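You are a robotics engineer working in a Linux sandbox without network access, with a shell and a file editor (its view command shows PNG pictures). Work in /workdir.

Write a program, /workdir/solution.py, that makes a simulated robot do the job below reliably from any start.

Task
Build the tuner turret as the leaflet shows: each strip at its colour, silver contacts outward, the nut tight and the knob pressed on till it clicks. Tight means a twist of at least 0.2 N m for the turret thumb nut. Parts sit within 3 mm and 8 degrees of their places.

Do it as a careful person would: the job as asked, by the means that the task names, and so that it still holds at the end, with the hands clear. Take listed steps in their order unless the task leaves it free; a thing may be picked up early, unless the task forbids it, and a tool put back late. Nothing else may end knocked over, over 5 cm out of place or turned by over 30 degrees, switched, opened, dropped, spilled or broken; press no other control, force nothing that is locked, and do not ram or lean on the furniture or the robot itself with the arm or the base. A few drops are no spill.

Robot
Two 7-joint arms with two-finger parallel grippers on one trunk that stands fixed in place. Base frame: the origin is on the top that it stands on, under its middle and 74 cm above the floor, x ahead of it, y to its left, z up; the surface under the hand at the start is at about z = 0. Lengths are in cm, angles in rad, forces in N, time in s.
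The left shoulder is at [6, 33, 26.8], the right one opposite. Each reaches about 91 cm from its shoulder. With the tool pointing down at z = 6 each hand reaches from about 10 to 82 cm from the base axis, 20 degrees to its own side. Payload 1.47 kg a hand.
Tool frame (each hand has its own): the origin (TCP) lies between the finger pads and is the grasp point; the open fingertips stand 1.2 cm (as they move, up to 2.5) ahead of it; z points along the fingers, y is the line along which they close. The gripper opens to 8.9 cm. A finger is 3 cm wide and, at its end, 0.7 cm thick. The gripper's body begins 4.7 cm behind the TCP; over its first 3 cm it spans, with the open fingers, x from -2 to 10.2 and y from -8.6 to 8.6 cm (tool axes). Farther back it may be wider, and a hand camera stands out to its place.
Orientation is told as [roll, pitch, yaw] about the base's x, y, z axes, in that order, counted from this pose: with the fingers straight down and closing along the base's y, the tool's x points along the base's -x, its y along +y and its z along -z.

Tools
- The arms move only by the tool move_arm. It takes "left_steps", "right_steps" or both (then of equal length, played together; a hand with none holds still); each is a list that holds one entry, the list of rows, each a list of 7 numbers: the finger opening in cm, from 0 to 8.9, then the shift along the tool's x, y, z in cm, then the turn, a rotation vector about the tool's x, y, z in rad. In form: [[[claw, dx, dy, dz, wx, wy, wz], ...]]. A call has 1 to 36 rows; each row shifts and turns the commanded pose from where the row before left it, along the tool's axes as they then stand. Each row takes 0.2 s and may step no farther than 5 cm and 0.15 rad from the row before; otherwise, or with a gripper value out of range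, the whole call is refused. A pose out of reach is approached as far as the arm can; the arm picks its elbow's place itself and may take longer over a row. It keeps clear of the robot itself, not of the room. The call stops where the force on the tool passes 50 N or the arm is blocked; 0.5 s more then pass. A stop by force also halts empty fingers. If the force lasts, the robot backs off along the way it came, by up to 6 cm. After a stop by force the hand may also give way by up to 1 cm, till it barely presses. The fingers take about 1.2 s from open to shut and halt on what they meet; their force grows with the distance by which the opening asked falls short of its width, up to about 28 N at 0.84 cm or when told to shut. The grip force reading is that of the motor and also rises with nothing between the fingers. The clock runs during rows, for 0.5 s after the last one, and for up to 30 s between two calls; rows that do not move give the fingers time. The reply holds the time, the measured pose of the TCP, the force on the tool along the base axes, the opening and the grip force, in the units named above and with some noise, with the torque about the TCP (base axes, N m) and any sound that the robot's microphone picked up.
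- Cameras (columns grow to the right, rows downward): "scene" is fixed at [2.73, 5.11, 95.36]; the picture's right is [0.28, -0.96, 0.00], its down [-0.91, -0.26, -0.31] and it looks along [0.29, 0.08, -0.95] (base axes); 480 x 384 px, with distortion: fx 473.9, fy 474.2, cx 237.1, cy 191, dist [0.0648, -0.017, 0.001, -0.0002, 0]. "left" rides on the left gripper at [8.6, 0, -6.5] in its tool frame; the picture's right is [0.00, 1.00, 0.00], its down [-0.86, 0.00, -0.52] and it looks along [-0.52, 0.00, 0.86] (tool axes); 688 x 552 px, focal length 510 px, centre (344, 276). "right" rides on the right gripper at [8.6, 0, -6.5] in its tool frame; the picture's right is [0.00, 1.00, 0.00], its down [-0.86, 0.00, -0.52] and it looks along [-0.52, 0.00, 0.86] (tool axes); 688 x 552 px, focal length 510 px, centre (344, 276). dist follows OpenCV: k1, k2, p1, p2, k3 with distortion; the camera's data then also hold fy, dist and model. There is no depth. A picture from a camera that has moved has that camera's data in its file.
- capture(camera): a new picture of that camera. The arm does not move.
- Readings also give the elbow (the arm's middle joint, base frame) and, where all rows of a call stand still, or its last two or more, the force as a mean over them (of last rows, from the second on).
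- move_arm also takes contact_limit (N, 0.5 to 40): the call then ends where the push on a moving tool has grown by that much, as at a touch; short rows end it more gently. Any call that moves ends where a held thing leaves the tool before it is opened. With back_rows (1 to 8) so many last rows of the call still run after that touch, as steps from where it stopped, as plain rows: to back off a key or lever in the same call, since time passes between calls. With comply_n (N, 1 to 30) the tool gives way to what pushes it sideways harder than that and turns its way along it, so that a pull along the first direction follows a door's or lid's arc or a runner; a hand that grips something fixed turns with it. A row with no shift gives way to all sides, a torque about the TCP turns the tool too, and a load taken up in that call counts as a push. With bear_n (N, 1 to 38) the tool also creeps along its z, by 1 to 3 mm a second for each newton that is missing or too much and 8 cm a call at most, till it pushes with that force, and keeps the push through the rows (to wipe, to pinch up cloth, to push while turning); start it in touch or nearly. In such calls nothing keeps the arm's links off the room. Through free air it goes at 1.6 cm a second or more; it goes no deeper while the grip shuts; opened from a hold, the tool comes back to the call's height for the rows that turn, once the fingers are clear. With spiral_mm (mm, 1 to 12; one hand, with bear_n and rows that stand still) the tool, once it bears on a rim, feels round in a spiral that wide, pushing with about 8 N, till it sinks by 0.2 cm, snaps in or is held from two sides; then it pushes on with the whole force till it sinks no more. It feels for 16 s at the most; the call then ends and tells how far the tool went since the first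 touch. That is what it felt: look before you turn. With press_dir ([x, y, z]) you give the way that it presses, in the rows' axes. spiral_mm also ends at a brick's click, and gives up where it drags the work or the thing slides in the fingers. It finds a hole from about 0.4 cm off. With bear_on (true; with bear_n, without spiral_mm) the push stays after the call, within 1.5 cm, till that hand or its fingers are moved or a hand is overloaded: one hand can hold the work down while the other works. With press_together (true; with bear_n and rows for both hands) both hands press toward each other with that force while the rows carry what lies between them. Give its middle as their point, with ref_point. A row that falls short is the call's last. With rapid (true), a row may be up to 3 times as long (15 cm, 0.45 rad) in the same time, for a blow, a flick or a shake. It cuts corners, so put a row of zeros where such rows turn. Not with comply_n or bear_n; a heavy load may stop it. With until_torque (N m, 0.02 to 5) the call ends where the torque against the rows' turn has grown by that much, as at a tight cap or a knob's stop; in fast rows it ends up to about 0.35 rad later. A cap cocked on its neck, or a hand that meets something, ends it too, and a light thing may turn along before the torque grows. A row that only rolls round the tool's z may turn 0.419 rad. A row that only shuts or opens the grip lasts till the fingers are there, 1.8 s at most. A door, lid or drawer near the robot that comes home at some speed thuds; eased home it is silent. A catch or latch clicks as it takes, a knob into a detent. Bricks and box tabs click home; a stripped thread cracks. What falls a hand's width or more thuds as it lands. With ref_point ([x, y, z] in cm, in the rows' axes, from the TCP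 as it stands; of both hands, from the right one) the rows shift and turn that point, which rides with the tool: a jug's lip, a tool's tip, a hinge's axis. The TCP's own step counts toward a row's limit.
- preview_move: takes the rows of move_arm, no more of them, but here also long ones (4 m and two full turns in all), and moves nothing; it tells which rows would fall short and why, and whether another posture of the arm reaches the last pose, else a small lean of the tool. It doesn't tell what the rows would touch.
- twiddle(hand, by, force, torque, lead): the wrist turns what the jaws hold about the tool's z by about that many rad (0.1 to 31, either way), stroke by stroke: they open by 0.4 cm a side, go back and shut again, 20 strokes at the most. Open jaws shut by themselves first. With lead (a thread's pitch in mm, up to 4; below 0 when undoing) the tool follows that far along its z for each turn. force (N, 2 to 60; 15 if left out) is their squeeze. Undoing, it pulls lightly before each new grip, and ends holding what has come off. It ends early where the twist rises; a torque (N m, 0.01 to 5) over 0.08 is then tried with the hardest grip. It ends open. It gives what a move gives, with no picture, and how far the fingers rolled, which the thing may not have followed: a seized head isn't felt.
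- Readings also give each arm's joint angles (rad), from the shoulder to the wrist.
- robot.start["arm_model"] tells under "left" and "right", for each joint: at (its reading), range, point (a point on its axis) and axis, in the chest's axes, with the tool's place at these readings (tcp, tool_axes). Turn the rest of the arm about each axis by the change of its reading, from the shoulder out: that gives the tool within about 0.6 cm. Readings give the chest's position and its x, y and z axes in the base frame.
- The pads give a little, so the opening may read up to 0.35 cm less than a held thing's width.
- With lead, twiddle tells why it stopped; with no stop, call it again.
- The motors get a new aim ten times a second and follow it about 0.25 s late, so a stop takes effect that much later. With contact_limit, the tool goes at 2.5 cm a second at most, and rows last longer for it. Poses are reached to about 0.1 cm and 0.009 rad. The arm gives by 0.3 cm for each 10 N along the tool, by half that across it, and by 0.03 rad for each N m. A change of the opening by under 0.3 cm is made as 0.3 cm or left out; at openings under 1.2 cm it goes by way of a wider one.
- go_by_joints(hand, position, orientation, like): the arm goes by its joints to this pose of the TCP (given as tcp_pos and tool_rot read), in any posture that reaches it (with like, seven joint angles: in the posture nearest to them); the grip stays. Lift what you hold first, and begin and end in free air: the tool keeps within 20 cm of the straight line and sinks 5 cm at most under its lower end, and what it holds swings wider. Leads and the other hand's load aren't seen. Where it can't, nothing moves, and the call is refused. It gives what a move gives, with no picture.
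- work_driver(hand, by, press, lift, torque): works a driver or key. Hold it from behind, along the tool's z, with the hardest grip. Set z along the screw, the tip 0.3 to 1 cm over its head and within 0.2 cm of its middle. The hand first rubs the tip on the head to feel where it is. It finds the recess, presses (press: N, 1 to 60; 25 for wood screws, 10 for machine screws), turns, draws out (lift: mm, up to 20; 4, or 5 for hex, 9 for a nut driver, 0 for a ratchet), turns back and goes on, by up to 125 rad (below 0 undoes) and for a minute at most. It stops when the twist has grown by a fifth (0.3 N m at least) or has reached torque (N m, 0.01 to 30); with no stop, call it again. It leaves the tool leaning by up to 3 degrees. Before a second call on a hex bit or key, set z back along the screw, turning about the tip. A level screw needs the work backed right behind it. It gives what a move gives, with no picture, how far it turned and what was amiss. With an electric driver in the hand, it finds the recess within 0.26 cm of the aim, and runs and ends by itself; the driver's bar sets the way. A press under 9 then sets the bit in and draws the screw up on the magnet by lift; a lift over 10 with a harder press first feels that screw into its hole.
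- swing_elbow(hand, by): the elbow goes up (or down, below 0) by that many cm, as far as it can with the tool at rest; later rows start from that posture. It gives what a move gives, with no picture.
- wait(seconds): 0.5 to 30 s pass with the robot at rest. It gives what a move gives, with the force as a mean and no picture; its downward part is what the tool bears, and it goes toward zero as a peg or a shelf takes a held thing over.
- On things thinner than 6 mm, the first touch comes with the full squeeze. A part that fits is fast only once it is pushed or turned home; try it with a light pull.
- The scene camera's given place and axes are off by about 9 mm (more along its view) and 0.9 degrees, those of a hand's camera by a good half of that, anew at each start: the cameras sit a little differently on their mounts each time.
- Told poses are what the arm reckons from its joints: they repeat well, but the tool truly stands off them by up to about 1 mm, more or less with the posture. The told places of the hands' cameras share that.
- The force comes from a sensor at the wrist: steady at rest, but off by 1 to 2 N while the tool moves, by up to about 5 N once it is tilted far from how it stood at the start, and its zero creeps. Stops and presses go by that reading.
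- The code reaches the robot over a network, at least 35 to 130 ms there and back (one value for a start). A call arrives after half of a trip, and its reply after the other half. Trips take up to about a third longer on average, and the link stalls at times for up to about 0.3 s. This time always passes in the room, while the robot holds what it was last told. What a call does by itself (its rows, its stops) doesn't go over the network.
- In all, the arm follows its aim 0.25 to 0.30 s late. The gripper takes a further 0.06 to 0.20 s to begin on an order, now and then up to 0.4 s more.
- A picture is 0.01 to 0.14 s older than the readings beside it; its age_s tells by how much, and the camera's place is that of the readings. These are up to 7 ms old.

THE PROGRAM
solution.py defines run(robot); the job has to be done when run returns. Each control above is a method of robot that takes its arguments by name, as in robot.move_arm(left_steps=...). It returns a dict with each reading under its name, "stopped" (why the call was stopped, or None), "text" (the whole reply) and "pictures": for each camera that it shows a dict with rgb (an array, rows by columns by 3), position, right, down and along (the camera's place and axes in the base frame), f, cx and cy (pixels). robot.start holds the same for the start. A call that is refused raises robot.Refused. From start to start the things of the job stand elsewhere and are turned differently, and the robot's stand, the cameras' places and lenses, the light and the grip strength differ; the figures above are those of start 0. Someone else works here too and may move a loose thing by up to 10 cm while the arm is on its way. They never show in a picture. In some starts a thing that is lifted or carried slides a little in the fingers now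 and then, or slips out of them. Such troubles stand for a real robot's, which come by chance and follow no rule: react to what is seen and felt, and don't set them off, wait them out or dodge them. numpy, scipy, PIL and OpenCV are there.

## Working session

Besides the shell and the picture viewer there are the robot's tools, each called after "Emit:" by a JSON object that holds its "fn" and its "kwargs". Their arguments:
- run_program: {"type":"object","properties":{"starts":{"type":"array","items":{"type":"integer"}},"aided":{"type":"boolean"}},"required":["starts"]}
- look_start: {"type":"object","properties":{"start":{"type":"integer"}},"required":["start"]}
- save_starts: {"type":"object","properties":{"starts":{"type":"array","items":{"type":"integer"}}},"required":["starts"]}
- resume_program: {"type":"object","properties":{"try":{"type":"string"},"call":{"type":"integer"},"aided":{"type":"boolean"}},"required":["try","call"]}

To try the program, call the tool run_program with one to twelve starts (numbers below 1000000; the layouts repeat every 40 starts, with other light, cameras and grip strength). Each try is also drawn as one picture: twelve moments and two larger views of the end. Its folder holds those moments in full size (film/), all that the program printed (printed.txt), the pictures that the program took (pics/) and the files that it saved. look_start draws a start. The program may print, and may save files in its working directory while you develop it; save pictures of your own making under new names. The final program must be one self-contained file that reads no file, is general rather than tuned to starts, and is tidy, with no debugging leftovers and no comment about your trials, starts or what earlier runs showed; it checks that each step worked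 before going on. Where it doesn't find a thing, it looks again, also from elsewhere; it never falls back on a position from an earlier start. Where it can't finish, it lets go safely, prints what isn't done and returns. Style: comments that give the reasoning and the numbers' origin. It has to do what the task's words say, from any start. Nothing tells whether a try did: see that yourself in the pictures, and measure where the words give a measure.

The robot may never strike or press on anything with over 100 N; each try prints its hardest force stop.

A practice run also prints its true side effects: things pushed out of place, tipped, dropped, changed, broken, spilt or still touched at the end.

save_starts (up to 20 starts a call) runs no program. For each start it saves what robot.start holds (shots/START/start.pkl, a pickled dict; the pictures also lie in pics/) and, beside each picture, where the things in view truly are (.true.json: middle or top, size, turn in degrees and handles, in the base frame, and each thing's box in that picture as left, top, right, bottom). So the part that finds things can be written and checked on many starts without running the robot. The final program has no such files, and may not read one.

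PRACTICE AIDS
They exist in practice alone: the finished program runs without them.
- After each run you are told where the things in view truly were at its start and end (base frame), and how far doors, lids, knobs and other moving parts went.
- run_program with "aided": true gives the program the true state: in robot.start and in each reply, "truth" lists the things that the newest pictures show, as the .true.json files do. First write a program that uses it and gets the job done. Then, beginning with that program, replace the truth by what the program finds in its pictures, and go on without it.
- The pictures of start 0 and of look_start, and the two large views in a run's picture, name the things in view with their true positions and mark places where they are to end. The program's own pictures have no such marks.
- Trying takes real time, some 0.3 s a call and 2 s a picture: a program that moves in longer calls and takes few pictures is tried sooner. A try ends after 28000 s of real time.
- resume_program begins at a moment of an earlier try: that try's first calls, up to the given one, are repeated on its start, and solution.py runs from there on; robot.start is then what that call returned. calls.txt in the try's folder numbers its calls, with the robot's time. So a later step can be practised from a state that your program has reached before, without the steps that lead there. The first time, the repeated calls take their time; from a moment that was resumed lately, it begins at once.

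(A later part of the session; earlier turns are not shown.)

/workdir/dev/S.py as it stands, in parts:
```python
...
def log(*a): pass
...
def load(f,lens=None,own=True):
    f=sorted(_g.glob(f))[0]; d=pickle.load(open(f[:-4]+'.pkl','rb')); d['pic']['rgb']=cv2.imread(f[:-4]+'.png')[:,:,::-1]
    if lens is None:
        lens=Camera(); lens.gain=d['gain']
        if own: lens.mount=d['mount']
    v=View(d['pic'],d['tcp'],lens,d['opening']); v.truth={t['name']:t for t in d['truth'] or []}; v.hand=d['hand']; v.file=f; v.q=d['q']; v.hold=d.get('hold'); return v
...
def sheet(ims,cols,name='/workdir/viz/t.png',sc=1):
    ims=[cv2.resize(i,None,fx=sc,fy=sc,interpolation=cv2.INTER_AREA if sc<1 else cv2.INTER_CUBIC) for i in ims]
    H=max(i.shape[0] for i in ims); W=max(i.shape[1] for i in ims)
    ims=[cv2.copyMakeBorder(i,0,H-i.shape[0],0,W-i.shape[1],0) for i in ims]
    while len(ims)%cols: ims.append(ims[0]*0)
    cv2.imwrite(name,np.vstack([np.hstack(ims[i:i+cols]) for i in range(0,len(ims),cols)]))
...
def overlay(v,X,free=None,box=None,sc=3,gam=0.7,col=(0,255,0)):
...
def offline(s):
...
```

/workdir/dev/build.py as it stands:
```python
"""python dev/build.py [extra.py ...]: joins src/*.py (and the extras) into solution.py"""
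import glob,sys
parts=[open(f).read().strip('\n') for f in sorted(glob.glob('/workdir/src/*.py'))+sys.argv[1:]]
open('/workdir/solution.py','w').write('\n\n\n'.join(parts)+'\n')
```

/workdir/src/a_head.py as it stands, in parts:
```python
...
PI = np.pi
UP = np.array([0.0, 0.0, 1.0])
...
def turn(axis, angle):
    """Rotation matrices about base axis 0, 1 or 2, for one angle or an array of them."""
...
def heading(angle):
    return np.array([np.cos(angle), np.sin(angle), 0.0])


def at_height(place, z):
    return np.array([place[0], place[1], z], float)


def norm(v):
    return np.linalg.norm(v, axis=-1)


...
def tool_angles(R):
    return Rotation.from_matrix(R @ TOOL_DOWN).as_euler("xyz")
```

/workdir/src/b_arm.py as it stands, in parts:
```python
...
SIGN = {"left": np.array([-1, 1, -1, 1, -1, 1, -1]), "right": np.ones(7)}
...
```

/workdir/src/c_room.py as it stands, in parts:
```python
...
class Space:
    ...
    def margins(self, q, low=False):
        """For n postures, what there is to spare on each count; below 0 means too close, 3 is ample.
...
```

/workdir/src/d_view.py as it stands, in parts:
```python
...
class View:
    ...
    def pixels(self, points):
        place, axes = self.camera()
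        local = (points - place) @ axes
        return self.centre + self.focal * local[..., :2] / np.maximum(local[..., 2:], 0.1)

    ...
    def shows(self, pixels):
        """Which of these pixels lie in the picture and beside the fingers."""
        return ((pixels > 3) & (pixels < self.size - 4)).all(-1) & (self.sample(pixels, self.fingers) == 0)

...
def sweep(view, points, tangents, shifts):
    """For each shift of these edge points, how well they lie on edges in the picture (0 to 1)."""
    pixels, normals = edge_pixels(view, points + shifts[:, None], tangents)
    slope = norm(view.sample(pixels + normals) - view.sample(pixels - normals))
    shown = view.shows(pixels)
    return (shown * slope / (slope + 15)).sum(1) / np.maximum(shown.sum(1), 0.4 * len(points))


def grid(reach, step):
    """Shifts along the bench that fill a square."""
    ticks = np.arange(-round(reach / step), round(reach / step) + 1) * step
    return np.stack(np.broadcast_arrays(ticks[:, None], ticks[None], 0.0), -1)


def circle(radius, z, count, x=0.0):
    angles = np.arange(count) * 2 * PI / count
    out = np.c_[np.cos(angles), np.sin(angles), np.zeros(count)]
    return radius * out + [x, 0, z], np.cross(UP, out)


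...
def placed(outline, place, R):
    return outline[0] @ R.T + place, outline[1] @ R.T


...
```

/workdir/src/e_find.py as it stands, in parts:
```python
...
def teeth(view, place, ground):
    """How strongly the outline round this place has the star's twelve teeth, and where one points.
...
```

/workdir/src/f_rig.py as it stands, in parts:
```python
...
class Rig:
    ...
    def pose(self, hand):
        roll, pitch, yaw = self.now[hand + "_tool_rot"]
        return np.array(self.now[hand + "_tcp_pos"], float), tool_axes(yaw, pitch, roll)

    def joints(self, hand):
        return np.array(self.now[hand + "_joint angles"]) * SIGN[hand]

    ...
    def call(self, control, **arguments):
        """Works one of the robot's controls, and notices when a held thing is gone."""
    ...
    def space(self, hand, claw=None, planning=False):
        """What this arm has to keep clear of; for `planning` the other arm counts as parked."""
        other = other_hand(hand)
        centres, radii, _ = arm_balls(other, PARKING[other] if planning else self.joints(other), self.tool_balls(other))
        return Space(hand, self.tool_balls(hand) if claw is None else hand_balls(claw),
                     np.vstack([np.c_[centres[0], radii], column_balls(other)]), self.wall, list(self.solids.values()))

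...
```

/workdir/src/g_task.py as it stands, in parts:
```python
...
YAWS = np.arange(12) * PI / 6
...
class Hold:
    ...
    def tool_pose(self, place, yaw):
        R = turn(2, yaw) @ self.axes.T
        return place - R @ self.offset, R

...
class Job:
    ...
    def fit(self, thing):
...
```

```bash
cd /workdir && cat > /tmp/st.py <<'E'
exec(open('dev/S.py').read())
ims=[]
for f in ['runs/021_start22/v071*.png','runs/021_start22/v072*.png']+sorted(_g.glob('runs/021_start37/*star.png'))[-2:]+['runs/018_start35/v047*.png','runs/021_start22/v069*.png']:
    v=load(f); t=v.truth['detent star']; c=np.array(t['centre'])-0.6*UP
    a=np.radians(t['yaw'])+YAWS; P=np.vstack([c+2.2*heading(x)+0.15*UP for x in a]+[circle(2.0,0.15,72)[0]+c])
    ims.append(overlay(v,P,sc=420,gam=0.5)); s,y=teeth(v,c,np.log(v.image[...,1]+5)); print(f[-25:],t['yaw'],t['yaw']%30,s,np.degrees(y)%30)
sheet(ims,3)
E
python /tmp/st.py
```

```text
uns/021_start22/v071*.png 125.0 5.0 0.16779594 23.73929
uns/021_start22/v072*.png 131.0 11.0 0.11561869 1.685013
tart37/v054_left_star.png -170.0 10.0 0.11873614 4.696909
tart37/v055_left_star.png -174.0 6.0 0.124236375 2.6288023
uns/018_start35/v047*.png -126.0 24.0 0.44569167 23.982351
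uns/021_start22/v069*.png 97.0 7.0 0.19946405 24.162819
```

View /workdir/viz/t.png

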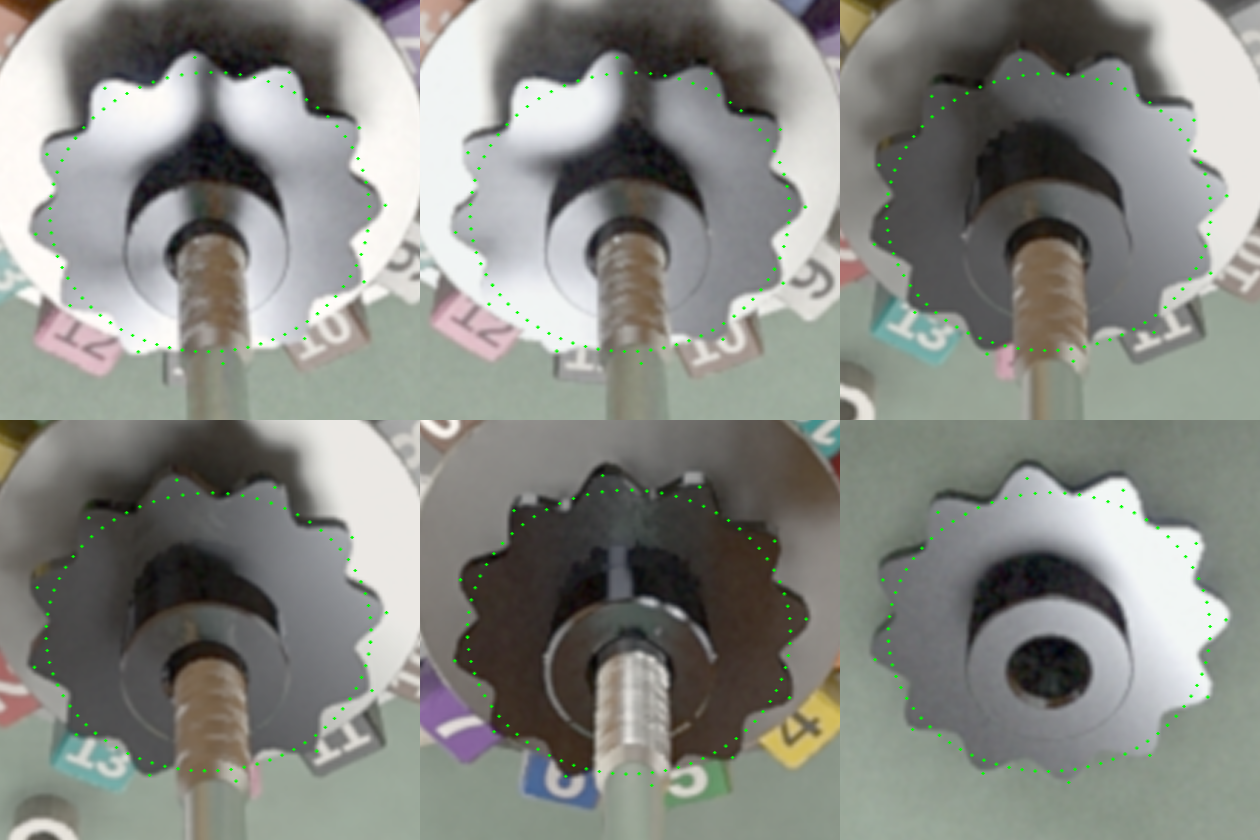

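```bash
cd /workdir && cat > /tmp/st.py <<'E'
exec(open('dev/S.py').read())
def outline(r0,a,z,n=144):
    th=np.arange(n)*2*PI/n; r=r0+a*np.cos(12*th); out=np.c_[np.cos(th),np.sin(th),0*th]
    T=r[:,None]*np.cross(UP,out)-(12*a*np.sin(12*th))[:,None]*out
    return r[:,None]*out+z*UP,T/norm(T)[:,None]
fs=sorted(_g.glob('runs/0[12][1678]*/v*star.png'))
for f in fs:
    v=load(f); t=v.truth.get('detent star')
    if t is None or v.hold is not None or not v.lens.mount.any(): continue
    c=np.array(t['centre'])-0.6*UP; c[2]=0 if c[2]<1 else 11.0
    if not v.shows(v.pixels(c[None]))[0]: continue
    sh=grid(0.15,0.05).reshape(-1,3); S=np.array([sweep(v,*placed(outline(2.0,0.2,0.25),c,turn(2,y)),sh) for y in np.radians(np.arange(0,30,1.5))])
    k,j=np.unravel_index(S.argmax(),S.shape)
    n,sup=fit([v],lambda p,vv:(*placed(outline(p[3],p[4],0.25),at_height(p,c[2]),turn(2,p[2])),True),np.r_[(c+sh[j])[:2],np.radians(k*1.5),2.0,0.2],(3,2))
    print(f[5:-4],c[2],'true',t['yaw']%30,'sweep',k*1.5,round(S.max(),2),round(S[(k+10)%20].max(),2),'fit',round(np.degrees(n[2])%30,1),n[:2]-c[:2],n[3:].round(3),round(sup,2))
E
python /tmp/st.py; grep -n " 661.6 s" runs/021_start22/calls.txt
```

```text
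016_start1/v020_right_star 0.0 true 1.0 sweep 0.0 0.65 0.27 fit 0.3 [-0.05 -0.01] [2.07 0.15] 0.94
016_start1/v021_right_star 0.0 true 1.0 sweep 0.0 0.51 0.22 fit 0.3 [-0.08 -0.02] [2.05 0.17] 0.63
016_start2/v013_left_star 0.0 true 20.0 sweep 21.0 0.61 0.31 fit 20.6 [0.05 0.08] [2.06 0.16] 0.87
016_start2/v014_left_star 0.0 true 20.0 sweep 21.0 0.57 0.23 fit 20.7 [0.04 0.04] [2.05 0.16] 0.67
016_start20/v020_right_star 0.0 true 8.0 sweep 7.5 0.62 0.28 fit 7.6 [-0.02 -0.08] [2.06 0.16] 0.86
016_start20/v021_right_star 0.0 true 8.0 sweep 7.5 0.51 0.21 fit 7.4 [ 0.04 -0.03] [2.05 0.17] 0.69
016_start35/v013_left_star 0.0 true 14.0 sweep 15.0 0.63 0.32 fit 14.8 [0.12 0.05] [2.06 0.16] 0.82
016_start35/v014_left_star 0.0 true 14.0 sweep 15.0 0.56 0.24 fit 14.9 [ 0.12 -0.01] [2.05 0.17] 0.81
018_start35/v044_left_star 0.0 true 14.0 sweep 15.0 0.68 0.28 fit 14.7 [0.1  0.05] [2.07 0.16] 0.93
018_start35/v045_left_star 0.0 true 14.0 sweep 15.0 0.54 0.18 fit 14.6 [0.03 0.  ] [2.05 0.17] 0.94
018_start35/v047_left_star 11.0 true 24.0 sweep 24.0 0.45 0.27 fit 23.9 [-0.02 -0.02] [2.06 0.17] 0.62
018_start37/v039_left_star 0.0 true 10.0 sweep 10.5 0.67 0.3 fit 10.0 [ 0.   -0.04] [2.06 0.16] 0.88
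018_start37/v040_left_star 0.0 true 10.0 sweep 10.5 0.58 0.24 fit 10.0 [ 0.05 -0.1 ] [2.05 0.17] 0.85
018_start37/v042_left_star 11.0 true 27.0 sweep 27.0 0.45 0.26 fit 26.5 [-0.01  0.05] [2.06 0.17] 0.74
021_start22/v068_left_star 0.0 true 7.0 sweep 6.0 0.74 0.42 fit 6.6 [0.04 0.08] [2.06 0.16] 0.9
021_start22/v069_left_star 0.0 true 7.0 sweep 6.0 0.59 0.32 fit 6.5 [0.06 0.13] [2.06 0.17] 0.92
021_start22/v071_left_star 11.0 true 5.0 sweep 4.5 0.69 0.45 fit 4.3 [-0.06  0.02] [2.06 0.17] 0.69
021_start22/v072_left_star 11.0 true 11.0 sweep 10.5 0.62 0.44 fit 10.7 [-0.06  0.03] [2.06 0.16] 0.7
021_start37/v051_left_star 0.0 true 10.0 sweep 10.5 0.61 0.25 fit 9.9 [ 0.01 -0.01] [2.05 0.16] 0.87
021_start37/v052_left_star 0.0 true 10.0 sweep 10.5 0.49 0.22 fit 10.1 [ 0.02 -0.  ] [2.05 0.17] 0.84
021_start37/v054_left_star 11.0 true 10.0 sweep 9.0 0.53 0.33 fit 9.6 [0.02 0.08] [2.06 0.17] 0.79
021_start37/v055_left_star 11.0 true 6.0 sweep 6.0 0.55 0.3 fit 5.9 [-0.03  0.06] [2.06 0.17] 0.77
405:405 661.6 s move_arm
```

```bash
cd /workdir && cat > /tmp/t1.py <<'E'
def run(robot):
    rig=Rig(robot); rig.wall=49; h='left'; rig.solids={}
    q0=rig.joints(h); print(q0, rig.joints('right'), rig.space(h).margins(q0)[0])
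    p0=rig.pose(h)
    def attempt(name,q,like=True):
        p,R=tool_pose(h,q); k=dict(like=(q*SIGN[h]).tolist()) if like else {}
        try:
            rig.call('go_by_joints',hand=h,position=p.tolist(),orientation=tool_angles(R).tolist(),**k); print(name,'ok',(rig.joints(h)-q).round(2),rig.now['stopped'])
        except robot.Refused as r: print(name,'REFUSED',rig.space(h).margins(q)[0].round(1)[2:7])
    E=np.eye(7)
    for name,d in (('same',0*E[0]),('q7-.5',-.5*E[6]),('q7-1',-E[6]),('q13',.3*E[0]-.3*E[2]),('q13 q7',.3*E[0]-.3*E[2]-E[6]),('q2+',.1*E[1]+.15*E[3]),('q2-',-.1*E[1]),('q1+',.1*E[0]),('up',-.1*E[3]-.1*E[5]),('back',0*E[0]),('q7+.5',.5*E[6]),('q7+1',E[6])):
        attempt(name,q0+d)
E
python dev/build.py dev/hooks.py /tmp/t1.py
```

```text
(no output)
```

Emit:
{"fn": "resume_program", "kwargs": {"try": "021_start22", "call": 405}}

```text
start 22: the program ran to its end; ended at 676 s after 12 calls; force stops 0; side effects: none; picture: runs/022_start22/film.png
truly, at the start (base frame, cm): red channel strip middle [27.5, 18.0, 3.9], turned -79.0 degrees; orange channel strip middle [20.3, 28.8, 3.9], turned -79.0 degrees; yellow channel strip middle [26.0, 25.8, 3.9], turned -79.0 degrees; green channel strip middle [31.7, 22.8, 3.9], turned -79.0 degrees; blue channel strip middle [22.6, 17.0, 3.9], turned -79.0 degrees; purple channel strip middle [30.2, 30.7, 3.9], turned -79.0 degrees; grey channel strip middle [21.1, 24.9, 3.9], turned -79.0 degrees; white channel strip middle [26.7, 21.9, 3.9], turned -79.0 degrees; brown channel strip middle [32.4, 18.9, 3.9], turned -79.0 degrees; black channel strip middle [25.2, 29.7, 3.9], turned -79.0 degrees; pink channel strip middle [30.9, 26.8, 3.9], turned -79.0 degrees; teal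 channel strip middle [21.8, 21.0, 3.9], turned -79.0 degrees; retaining plate middle [25.1, -11.0, 0.7], turned 81.0 degrees; detent star middle [34.6, -11.9, 0.6], turned 97.0 degrees; nylon collar middle [37.9, -18.9, 0.5], turned -72.0 degrees; turret thumb nut middle [9.4, 2.8, 0.7], turned -23.0 degrees
truly, at the end (base frame, cm): red channel strip middle [18.7, 3.0, 6.2], turned -91.0 degrees; orange channel strip middle [19.1, 4.6, 6.2], turned -120.0 degrees; yellow channel strip middle [20.3, 5.8, 6.2], turned -152.0 degrees; green channel strip middle [22.0, 6.3, 6.2], turned 180.0 degrees; blue channel strip middle [23.6, 5.8, 6.2], turned 151.0 degrees; purple channel strip middle [24.8, 4.6, 6.2], turned 120.0 degrees; grey channel strip middle [25.3, 3.0, 6.2], turned 88.0 degrees; white channel strip middle [24.9, 1.4, 6.2], turned 57.0 degrees; brown channel strip middle [23.7, 0.1, 6.2], turned 30.0 degrees; black channel strip middle [22.0, -0.3, 6.2], turned 0.0 degrees; pink channel strip middle [20.3, 0.1, 6.2], turned -31.0 degrees; teal channel strip middle [19.1, 1.3, 6.2], turned -60.0 degrees; retaining plate middle [16.1, -12.7, 0.7], turned 77.0 degrees; detent star middle [34.6, -11.9, 0.6], turned 97.0 degrees; nylon collar middle [37.9, -18.9, 0.5], turned -72.0 degrees; turret thumb nut middle [9.4, 2.8, 0.7], turned -23.0 degrees
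[-0.97  0.01 -0.39  2.09  0.01  1.04  1.78] [-0.12 -0.4   0.01  1.3   0.01  1.8   0.87] [ 7.92 51.96 37.44  4.47 11.03 19.24  9.3   7.43 14.25 13.24]
same ok [ 0.  0.  0.  0.  0. -0. -0.] None
q7-.5 ok [ 0.    0.   -0.   -0.    0.    0.   -0.01] None
q7-1 REFUSED [37.4  4.6 12.2 19.2  4.2]
q13 ok [-0.29 -0.    0.29 -0.    0.    0.    0.  ] None
q13 q7 REFUSED [37.4  4.6 12.2 17.9  4.2]
q2+ ok [ 0.02 -0.   -0.02  0.01  0.   -0.01  0.  ] None
q2- ok [ 0.04 -0.   -0.03  0.   -0.    0.   -0.  ] None
q1+ ok [-0.01 -0.    0.01  0.    0.   -0.01  0.  ] None
up ok [ 0.04  0.   -0.04  0.    0.   -0.    0.  ] None
back ok [ 0.05 -0.   -0.05  0.   -0.   -0.01  0.  ] None
q7+.5 ok [ 0.06 -0.   -0.06  0.   -0.   -0.01  0.01] None
q7+1 ok [ 0.06 -0.   -0.06  0.   -0.   -0.01 -0.  ] None
```

```bash
cd /workdir && cat > /tmp/rf.py <<'E'
exec(open('dev/S.py').read())
import re
job=offline(22); rig=job.rig; rig.wall=200
for f in sorted(_g.glob('runs/0[12][1578]*/log.txt')):
    for l in open(f):
        if l.startswith('refused'):
            h=l.split()[1]; q=np.array([float(x) for x in re.findall(r'\[([^\]]*)\]',l)[-1].split()])
            p,R=tool_pose(h,q); print(f[5:16],h,q,p.round(),round(R[2,2],1),rig.space(h,3.0,planning=True).margins(q)[0][2:7].round(1))
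M=[]
for f in sorted(_g.glob('runs/01[578]*/log.txt')):
    for l in open(f):
        if l.startswith('leg') and '[' in l: M.append([float(x) for x in re.findall(r'\[([^\]]*)\]',l)[0].split()][:6])
M=np.array(M); print(len(M)); print(np.sort(M[:,2:],0)[[0,1,2,4,8,16,32]].T)
E
python /tmp/rf.py
```

```text
017_start0/ left [-1.64  0.44  1.71  1.31  0.93  0.41  1.47] [66. 17. 77.] 0.2 [-7.6  4.4 22.9 19.6 29.5]
017_start0/ left [-1.75  0.39  1.75  1.3   0.97  0.45  1.38] [64. 16. 79.] 0.2 [-5.6  4.4 21.7 19.9 29.2]
018_start1/ left [-1.79  0.43  1.75  1.32  0.96  0.38 -1.21] [63. 11. 78.] 0.2 [-4.9  4.5 20.6 18.8 25.8]
018_start1/ left [-1.18 -0.    0.77  2.02  1.51 -0.3  -0.55] [54. -4. 40.] -0.4 [ 3.1  4.8 32.6 20.5 24.2]
018_start1/ left [-0.91 -0.05  0.65  1.97  1.51 -0.22 -0.52] [61.  6. 45.] -0.3 [-3.3  4.8 34.1 18.9 31.4]
018_start1/ left [-0.52 -0.08  0.23  2.    1.45  0.39 -0.35] [66. 18. 43.] -0.4 [-8.   5.  32.7 17.5 38.4]
018_start1/ left [-0.67 -0.12  0.23  2.1   1.37 -0.02 -0.46] [57.  1. 42.] -0.4 [ 1.1  4.9 31.1 17.9 26.4]
018_start3/ left [-0.9   0.23  0.9   2.    0.95 -0.05 -1.33] [71. 24. 33.] -0.5 [-13.1   4.5  36.6  18.1  41.7]
018_start35 left [-1.29  0.4   1.73  1.28  0.91  0.44 -0.38] [66. 41. 79.] 0.2 [-8.1  5.  28.5 18.  38.3]
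018_start35 left [-1.13 -0.04  1.05  1.18 -0.78  0.54 -1.03] [63. 26. 83.] 0.0 [-4.9  4.5 30.6 20.2 45.2]
018_start37 left [-1.12 -0.2   1.13  2.39 -1.42 -1.48  1.41] [38. 61. 41.] -0.1 [16.7  4.2 27.3 20.1 46.7]
018_start37 left [-1.12 -0.23  1.14  2.38 -1.34 -1.48  1.33] [39. 62. 42.] -0.1 [16.7  4.2 27.7 20.1 47. ]
018_start37 left [-1.06 -0.21  1.2   2.39 -1.33 -1.3   0.8 ] [39. 66. 39.] -0.2 [16.9  4.6 27.2 19.8 46.4]
018_start4/ left [-2.12  0.83  2.52  2.47  1.65 -0.39 -1.35] [52. 34. 40.] -0.3 [ 6.5  4.5 16.5  8.2 28.1]
018_start4/ left [-2.1   0.84  2.5   2.47  1.61 -0.4  -1.33] [52. 33. 40.] -0.3 [ 6.2  4.5 16.1  8.  27.7]
018_start4/ left [-1.68  0.01  1.43  2.36 -1.48 -0.73  1.36] [56. 43. 29.] -0.5 [ 2.3  4.4 27.3 23.4 44.6]
021_start22 left [-0.81  0.01 -0.55  2.08  0.01  1.05  0.74] [ 16. -13.  21.] -1.0 [37.5  4.7 12.8 18.4  4.1]
021_start22 left [-1.24  0.01 -0.12  2.08  0.    1.05  1.26] [ 16. -13.  21.] -1.0 [37.6  4.4 12.7 20.9  6.3]
021_start22 left [-1.02  0.01 -0.33  2.08  0.    1.05  1.26] [ 16. -13.  21.] -1.0 [37.2  4.4 13.  19.5  6.4]
021_start22 left [-0.88  0.01 -0.47  2.08  0.01  1.05  0.74] [ 16. -13.  21.] -1.0 [37.2  4.7 13.  18.8  4.4]
021_start22 left [-1.12  0.01 -0.24  2.08  0.    1.05  1.26] [ 16. -13.  21.] -1.0 [37.6  4.4 12.7 20.1  6.3]
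021_start22 left [-0.98  0.01 -0.37  2.08  0.    1.05  0.74] [ 16. -13.  21.] -1.0 [37.2  4.7 13.  19.3  4.3]
661
[[-0.1  0.7  0.8  0.9  1.6  2.3  3.5]
 [ 0.5  2.2  2.4  5.   7.9  9.6 10.2]
 [ 2.9  2.9  3.3  4.5  4.8  5.5  7.3]
 [ 1.1  1.2  1.5  1.6  1.9  2.8  5.9]]
```

```bash
cd /workdir && wc -l src/* dev/* && cat src/a_head.py src/b_arm.py
```

```text
     60 src/a_head.py
    108 src/b_arm.py
    157 src/c_room.py
    216 src/d_view.py
    350 src/e_find.py
    203 src/f_rig.py
    452 src/g_task.py
     54 dev/S.py
      0 dev/__pycache__
      4 dev/build.py
     44 dev/carve.py
     24 dev/carve2.py
     10 dev/crop.py
     43 dev/hooks.py
    318 dev/layouts.pkl
     19 dev/layouts.py
    111 dev/lib.py
     23 dev/m_drum.py
     22 dev/maps.py
     16 dev/mont.py
      0 dev/mount0R.pkl
     20 dev/par_drum.pkl
      5 dev/rep.sh
      8 dev/sub.py
     10 dev/tile.py
     76 dev/vis.py
   7733 dev/vox.pkl
     41 dev/x_collect.py
      6 dev/x_survey.py
  10133 totalwc: dev/__pycache__: Is a directory
```

```bash
cd /workdir && cat src/c_room.py src/d_view.py
```

```text
# ---------------------------------------------------------------------------------------------
# The room and the ways through it. The robot keeps clear of itself but not of the room, and its
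# left elbow works a hand's width from a wall, so every posture and every way is checked here.
# ---------------------------------------------------------------------------------------------

MAST_BALLS = np.array(_balls(0, ((0, 0, 0), (0, 0, 2), 5.2), ((0, 0, 7), (0, 0, 7), 4.0),
                             ((-9, 0, 11), (3.5, 0, 11), 3.0), ((-1, 0, 14), (-16, 0, 72), 2.6),
                             ((-12, 0, 80), (-12, 0, 80), 10.0)))[:, 1:]
TRAVEL_FLOOR = 17.5         # between places all of the hand stays above the 16.2 cm spindle
# The back wall stands 66 cm or more ahead, and no work lies farther than 50 cm; nor any to the
# right of the right arm's elbow.
FARTHEST, RIGHTMOST = 61.0, -80.0
JOINT_WEIGHT = np.array([1.0, 1.0, 0.8, 0.8, 0.5, 0.5, 0.3])
ROLLS = np.arange(-2.95, 2.95, 0.0125)


class Solid:
    """An upright box with rounded corners, from which the arms keep `gap` cm away.

    `lean` tips it backward by that much for each cm up."""

    def __init__(self, place, top, radius=0.0, half=(0.0, 0.0), yaw=0.0, lean=0.0, gap=0.3):
        self.place, self.top, self.radius, self.gap = at_height(place, 0), top, radius, gap
        self.half, self.axes, self.lean = np.array(half), turn(2, yaw), lean

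    def distance(self, points):
        local = (points - self.place) @ self.axes
        local[..., 0] -= self.lean * local[..., 2]
        outside = np.abs(local[..., :2]) - self.half
        aside = norm(np.maximum(outside, 0)) + np.minimum(outside.max(-1), 0) - self.radius
        aside /= np.hypot(1, self.lean)
        above = local[..., 2] - self.top
        return np.where((aside > 0) & (above > 0), np.hypot(aside, above), np.maximum(aside, above))


def column_balls(hand):
    """The column that an arm stands on, its foot and the sockets at its back."""
    x, y, _ = SHOULDER[hand]
    return np.array(_balls(0, ((x, y, 3), (x, y, 11), 5.2), ((x, y, -3), (x, y, -3), 7.5),
                           ((x - 7, y, 4), (x - 7, y, 7), 3.5)))[:, 1:]


def ball_gaps(centres, radii, others):
    """The least gap of each of n sets of balls to the fixed balls `others` (rows x, y, z, radius)."""
    square = (centres ** 2).sum(-1)[..., None] + (others[:, :3] ** 2).sum(-1) - 2 * centres @ others[:, :3].T
    return (np.sqrt(np.maximum(square, 0)) - radii[:, None] - others[:, 3]).min((1, 2))


class Space:
    """What one arm has to keep clear of while the other stands still."""

    def __init__(self, hand, tool_balls, other_balls, wall, solids):
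        self.hand, self.tool_balls, self.wall, self.solids = hand, tool_balls, wall, solids
        self.other, self.column = other_balls, column_balls(hand)
        link = np.r_[ARM_BALLS[:, 0], np.full(len(tool_balls), 6)]
        self.pairs = np.nonzero((link[None] - link[:, None] >= 3) | ((link[:, None] == 4) & (link[None] == 6)))
        # The robot refuses to bring its wrist within about 3 cm of its own upper arm.
        self.pair_gaps = np.where(link[self.pairs[0]] < 3, 3.5, 1.0)

    def margins(self, q, low=False):
        """For n postures, what there is to spare on each count; below 0 means too close, 3 is ample.

        `low` is for the straight moves down to the work, where the fingers go between things."""
        q = np.atleast_2d(q)
        centres, radii, link = arm_balls(self.hand, q, self.tool_balls)
        i, j = self.pairs
        outer = link >= 3
        bulky = outer & np.r_[np.ones(len(ARM_BALLS), bool), self.tool_balls[:, 2] < -3] if low else outer
        lowest = (centres[..., 2] - radii)[:, bulky].min(1)
        # The robot itself lifts an elbow that is less than about 16 cm over its shoulder.
        origins = link_frames(self.hand, q)[0] - SHOULDER[self.hand]
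        elbow, line = origins[:, 3], origins[:, 4] / norm(origins[:, 4])[:, None]
        along = (elbow * line).sum(1)
        highest = along * line[:, 2] + np.sqrt(np.maximum(0, (norm(elbow) ** 2 - along ** 2) * (1 - line[:, 2] ** 2)))
        to_wall = self.wall - centres[..., 1] - radii
        counts = [to_wall[:, link < 5].min(1) - 3.0, to_wall[:, link >= 5].min(1) - 1.5,
                  (np.minimum(FARTHEST - centres[..., 0], centres[..., 1] - RIGHTMOST) - radii).min(1),
                  (norm(centres[:, i] - centres[:, j]) - radii[i] - radii[j] - self.pair_gaps).min(1),
                  ball_gaps(centres[:, outer], radii[outer], np.vstack([self.column, MAST_BALLS])) - 1.0,
                  ball_gaps(centres[:, ~outer], radii[~outer], MAST_BALLS) - 2.0,
                  ball_gaps(centres, radii, self.other) - 2.5,
                  10 * (lowest - (1.0 if low else TRAVEL_FLOOR)),
                  15 * (np.minimum(q - JOINT_LOW, JOINT_HIGH - q).min(1) - 0.12),
                  elbow[:, 2] - np.minimum(16.0, highest - 2.0)]
        counts += [4 * ((s.distance(centres[:, bulky]) - radii[bulky]).min(1) - s.gap) for s in self.solids]
        return np.stack(counts, 1)

    def options(self, poses, roll=0.0):
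        """Postures for the first of these tool poses from which the hand can go straight on to the
        others and there turn its last joint by `roll`, with the least margin that each meets."""
        q = postures(self.hand, *poses[0], ROLLS)
        q = q[link_frames(self.hand, q)[0][:, 3, 2] > 28] if len(q) else q
        if not len(q):
            return q, np.zeros(0)
        q = q[np.unique(np.round(q / 0.2), axis=0, return_index=True)[1]]
        spare = self.margins(q, low=poses[0][0][2] < TRAVEL_FLOOR).min(1)
        q, spare = q[spare > -1], spare[spare > -1]
        now = q
        for place, R in poses[1:]:
            after = postures(self.hand, place, R, ROLLS)
            if not len(after) or not len(q):
                return q[:0], spare[:0]
            # In move_arm the joints change as little as they can.
            change = norm(after[None] - now[:, None])
            now = after[change.argmin(1)]
            spare = np.minimum(spare, np.minimum(self.margins(now, low=True).min(1), 10 * (1.0 - change.min(1))))
        for angle in np.arange(roll, 0, -0.4) if len(q) else ():
            spare = np.minimum(spare, self.margins(now + angle * np.eye(7)[6], low=True).min(1))
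        return q, spare

    def route(self, start, goal):
        """Postures that lead from start to goal by straight, clear lines of the joints, or None."""
        least = np.minimum(self.margins([start, goal]).min(0), 0) - 0.15

        def reach(a, b):
            """The last clear posture on the line from a to b."""
            q = np.linspace(a, b, int(np.abs((b - a) * JOINT_WEIGHT).max() / 0.04) + 2)
            clear = (self.margins(q) >= least).all(1)
            return b if clear.all() else q[max(0, clear.argmin() - 2)]

        if reach(start, goal) is goal:
            return [start, goal]
        rng = np.random.default_rng(int(1000 * abs(start.sum())))
        trees = [[[start]], [[goal]]]           # two random trees; each node is its way from the root

        def grow(tree, aim):
            way = min(tree, key=lambda w: norm((w[-1] - aim) * JOINT_WEIGHT))
            end = reach(way[-1], aim)
            if end is aim or norm(end - way[-1]) > 0.1:
                tree.append(way + [end])
                return tree[-1]
            return way

        for attempt in range(800):
            aim = start + (goal - start) * rng.uniform() + rng.normal(size=7) * min(1.5, 0.3 + attempt / 60)
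            near, far = trees[attempt % 2], trees[1 - attempt % 2]
            first = grow(near, np.clip(aim, JOINT_LOW, JOINT_HIGH))
            second = grow(far, first[-1])
            if second[-1] is first[-1]:
                break
        else:
            return None
        way = first + second[-2::-1]
        way = way[::-1] if attempt % 2 else way
        for _ in range(40):                     # cut corners
            if len(way) < 3:
                break
            i, j = np.sort(rng.choice(len(way) - 1, 2, replace=False))
            a, b = (way[k] + (way[k + 1] - way[k]) * rng.choice([0, rng.uniform(), 1]) for k in (i, j))
            if norm(b - a) > 0.05 and reach(a, b) is b:
                way = way[:i + 1] + [a, b] + way[j + 1:]
                way = [q for k, q in enumerate(way) if k == 0 or norm(q - way[k - 1]) > 1e-9]
        short = [way[0]]
        while short[-1] is not way[-1]:         # and drop the stops that aren't needed
            k = next(k for k, q in enumerate(way) if q is short[-1])
            short.append(next((q for q in way[:k + 1:-1] if reach(short[-1], q) is q), way[k + 1]))
        return short
# ---------------------------------------------------------------------------------------------
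# Pictures from the hand cameras.
# ---------------------------------------------------------------------------------------------

CAMERA_PLACE = np.array([8.6, 0.0, -6.5])
CAMERA_TILT = np.arcsin(0.517)              # the camera looks this far in from the tool's z
CAMERA_AXES = turn(1, -CAMERA_TILT) @ turn(2, PI / 2)


BENCH = np.array([85.0, 100.0, 84.0])       # the bench's green, to which all pictures are balanced


class Camera:
    """What has been learnt about one hand camera."""

    def __init__(self):
        self.mount = np.zeros(6)    # how far it sits off its told mounting: shift (tool axes), turn (its own)
        self.gain = np.ones(3)      # takes out its brightness and colour cast

    def balance(self, image):
        red, green, blue = image[::4, ::4].reshape(-1, 3).T + 3
        greenish = (np.abs(np.log(green * green / (red * blue)) - 0.36) < 0.12) & (green > np.maximum(red, 30))
        if greenish.mean() > 0.08:
            self.gain = BENCH / np.median(image[::4, ::4].reshape(-1, 3)[greenish], 0)
        return (image * self.gain).astype(np.float32)


class View:
    """One picture and the tool pose it was taken from. A better calibration improves it later on."""

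    def __init__(self, picture, tool_place, lens, opening):
        self.image = lens.balance(cv2.GaussianBlur(picture["rgb"].astype(np.float32), (0, 0), 0.7))
        self.size = np.array(self.image.shape[1::-1])
        self.focal, self.centre = picture["f"], np.array([picture["cx"], picture["cy"]]) - 0.5
        told = Rotation.from_matrix(np.array([picture["right"], picture["down"], picture["along"]]).T)
        self.tool_place, self.tool_axes = np.array(tool_place, float), told.as_matrix() @ CAMERA_AXES.T
        self.lens, self.opening = lens, opening

    @cached_property
    def tint(self):
        """log(green / red) and log(green / blue) of each pixel, which shadows leave as they are."""
        logs = np.log(cv2.GaussianBlur(self.image, (0, 0), 0.6) + 3)
        return logs[..., 1:2] - logs[..., ::2]

    @cached_property
    def bench(self):
        """1 where the bare bench shows, else 0."""
        off = self.tint - np.log(BENCH[1] / BENCH[::2]) + 0.006
        return ((np.abs(off.sum(-1)) < 0.13) & (np.abs(off[..., 0] - off[..., 1]) < 0.13)
                & (self.image[..., 1] > 28) & (self.image[..., 1] < 190)).astype(np.float32)

    @cached_property
    def fingers(self):
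        """1 where the hand's own fingers fill the picture."""
        mask = np.zeros(self.image.shape[:2], np.uint8)
        w, tip = self.opening / 2, np.interp(self.opening, [3, 6, 7.5, 8.9], [2.5, 2.15, 1.8, 1.2])
        # Half the width, outer side, rear and front of the pad, of its backing and of the knuckle.
        for half, outer, rear, front in ((1.55, 0.8, -5.6, 0.1), (0.9, 1.55, -6.0, -0.8), (1.6, 2.6, -7.0, -4.3)):
            for side in (1, -1):
                box = np.array([(x, side * (w + y), tip + z) for x in (-half, half)
                                for y in (-0.03, outer) for z in (rear, front)])
                corners = self.pixels(self.tool_place + box @ self.tool_axes.T)
                cv2.fillConvexPoly(mask, cv2.convexHull(np.round(corners).astype(np.int32)), 1)
        # Before the calibration the fingers may show 30 pixels off.
        return cv2.dilate(mask, np.ones((5, 5) if self.lens.mount.any() else (61, 61), np.uint8))

    def camera(self):
        return (self.tool_place + self.tool_axes @ (CAMERA_PLACE + self.lens.mount[:3]),
                self.tool_axes @ CAMERA_AXES @ rotation(self.lens.mount[3:]))

    def pixels(self, points):
        place, axes = self.camera()
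        local = (points - place) @ axes
        return self.centre + self.focal * local[..., :2] / np.maximum(local[..., 2:], 0.1)

    def points(self, pixels, z):
        """Where the rays through these pixels meet the level z."""
        place, axes = self.camera()
        flat = (np.asarray(pixels, float) - self.centre) / self.focal
        rays = np.concatenate([flat, np.ones(flat.shape[:-1] + (1,))], -1) @ axes.T
        return place + rays * (z - place[2]) / np.minimum(rays[..., 2:], -1e-3)

    def sample(self, pixels, image=None):
        image = self.image if image is None else image
        flat = np.asarray(pixels, np.float32).reshape(-1, 2)
        padded = np.resize(flat, (len(flat) // 1000 + 1, 1000, 2))      # remap wants short sides
        values = cv2.remap(image, padded, None, cv2.INTER_LINEAR, borderMode=cv2.BORDER_REPLICATE)
        return values.reshape((-1,) + image.shape[2:])[:len(flat)].reshape(pixels.shape[:-1] + image.shape[2:])

    def shows(self, pixels):
        """Which of these pixels lie in the picture and beside the fingers."""
        return ((pixels > 3) & (pixels < self.size - 4)).all(-1) & (self.sample(pixels, self.fingers) == 0)

    def edges(self, pixels, normals, reach):
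        """How far along each normal the likeliest edge lies, how strong it is and whether there is one."""
        steps = np.arange(-reach - 1, reach + 1.01, 0.5)
        across = pixels[:, None] + normals[:, None] * steps[:, None]
        sideways = normals[:, None, ::-1] * [-1, 1]
        profile = sum(self.sample(across + k * sideways) for k in (-1, 0, 1)) / 3
        slope, steps = norm(profile[:, 2:] - profile[:, :-2]), steps[1:-1]
        best = (slope * np.exp(-0.5 * (steps / reach) ** 2))[:, 1:-1].argmax(1) + 1
        before, peak, after = (slope[np.arange(len(best)), best + k] for k in (-1, 0, 1))
        offset = steps[best] + 0.25 * (before - after) / np.minimum(before - 2 * peak + after, -1e-6)
        return offset, peak, (peak >= before) & (peak >= after) & (peak > 4)


def edge_pixels(view, points, tangents):
    pixels = view.pixels(points)
    along = view.pixels(points + 0.01 * tangents) - pixels
    return pixels, along[..., ::-1] * [1, -1] / (norm(along)[..., None] + 1e-12)


def fit(views, model, guess, reaches=(6, 4, 2.5, 2), doubt=None):
    """Adjusts a model's numbers till its edges lie on those in the pictures.

    model(numbers, view) gives edge points, their tangents and which of them nothing hides; `doubt`
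    is how far each number may be from its guess. Returns the numbers and the share of the edge
    points in sight that were met to within a pixel."""
    guess = numbers = np.array(guess, float)
    for reach in reaches:
        marks, in_sight = [], 0
        for view in views:
            points, tangents, free = model(numbers, view)
            pixels, normals = edge_pixels(view, points, tangents)
            offset, _, found = view.edges(pixels, normals, reach)
            free = free & view.shows(pixels)
            in_sight += free.sum()
            use = free & found
            marks.append((use, normals[use], (pixels + normals * offset[:, None])[use]))
        if sum(use.sum() for use, _, _ in marks) < 12:
            return numbers, 0.0

        def misses(trial):
            return np.concatenate([((view.pixels(model(trial, view)[0][use]) - marked) * normals).sum(1)
                                   for view, (use, normals, marked) in zip(views, marks)])

        def residuals(trial):
            miss, scale = misses(trial), max(0.4, reach / 5)
            soft = np.sign(miss) * scale * np.sqrt(np.log1p((miss / scale) ** 2))   # stray edges count little
            return soft if doubt is None else np.r_[soft, (trial - guess) / doubt]

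        numbers = least_squares(residuals, numbers, x_scale="jac", max_nfev=8).x
    return numbers, (np.abs(misses(numbers)) < 1.0).sum() / in_sight


def sweep(view, points, tangents, shifts):
    """For each shift of these edge points, how well they lie on edges in the picture (0 to 1)."""
    pixels, normals = edge_pixels(view, points + shifts[:, None], tangents)
    slope = norm(view.sample(pixels + normals) - view.sample(pixels - normals))
    shown = view.shows(pixels)
    return (shown * slope / (slope + 15)).sum(1) / np.maximum(shown.sum(1), 0.4 * len(points))


def grid(reach, step):
    """Shifts along the bench that fill a square."""
    ticks = np.arange(-round(reach / step), round(reach / step) + 1) * step
    return np.stack(np.broadcast_arrays(ticks[:, None], ticks[None], 0.0), -1)


def circle(radius, z, count, x=0.0):
    angles = np.arange(count) * 2 * PI / count
    out = np.c_[np.cos(angles), np.sin(angles), np.zeros(count)]
    return radius * out + [x, 0, z], np.cross(UP, out)


def line(start, end, count):
    start, end = np.array(start, float), np.array(end, float)
    share = (np.arange(count) + 1.0)[:, None] / (count + 1)
    return start + share * (end - start), np.tile((end - start) / norm(end - start), (count, 1))


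def rectangle(x, y, z, half_x, half_y, count):
    corners = [(x + a * half_x, y + b * half_y, z) for a, b in ((-1, -1), (1, -1), (1, 1), (-1, 1))]
    return joined(*(line(corners[k - 1], corners[k], count) for k in range(4)))


def joined(*outlines):
    return tuple(np.vstack(arrays) for arrays in zip(*outlines))


def placed(outline, place, R):
    return outline[0] @ R.T + place, outline[1] @ R.T


def hidden(points, eye, centre, cylinders):
    """Which points upright cylinders (radius, low, high) about `centre` hide from the eye."""
    ray = eye - points
    nearest = ((centre[:2] - points[..., :2]) * ray[..., :2]).sum(-1) / (norm(ray[..., :2]) ** 2 + 1e-9)
    result = np.zeros(points.shape[:-1], bool)
    for radius, low, high in cylinders:
        enter, leave = (np.clip((centre[2] + z - points[..., 2]) / ray[..., 2], 0, 1) for z in (low, high))
        closest = points[..., :2] + np.clip(nearest, enter, leave)[..., None] * ray[..., :2]
        result |= (leave > enter + 1e-4) & (norm(closest - centre[:2]) < radius)
    return result


def look_pose(target, distance, yaw, slant=0.0, spin=0.0):
    """The tool pose in which the camera looks at `target`, `slant` off the vertical toward `yaw`.

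    `spin` turns the hand about the line of sight."""
    R = tool_axes(yaw, CAMERA_TILT - slant) @ rotation(spin * CAMERA_AXES[:, 2])
    return target - R @ (distance * CAMERA_AXES[:, 2] + CAMERA_PLACE), R


def find_wall(view):
    """The y at which the green bench meets the brown wall on its left, or None."""
    red, green = view.image[..., 0], view.image[..., 1]
    bench = cv2.erode((green > 1.06 * red).astype(np.uint8), np.ones((5, 5), np.uint8)) > 0
    wood = cv2.blur((red > 1.2 * green).astype(np.float32), (15, 1)) > 0.9
    rows, columns = np.nonzero(bench[:, :-16] & ~bench[:, 1:-15] & wood[:, 16:])
    y = view.points(np.c_[columns + 2.5, rows], 0.0)[:, 1]
    y = y[(y > SHOULDER["left"][1] + 8) & (y < 120)]
    if len(y) < 60:
        return None
    support = (np.abs(y[:, None] - y[None]) < 1.0).sum(1)
    return float(np.median(y[np.abs(y - y[support.argmax()]) < 1.0])) if support.max() >= 60 else None
```

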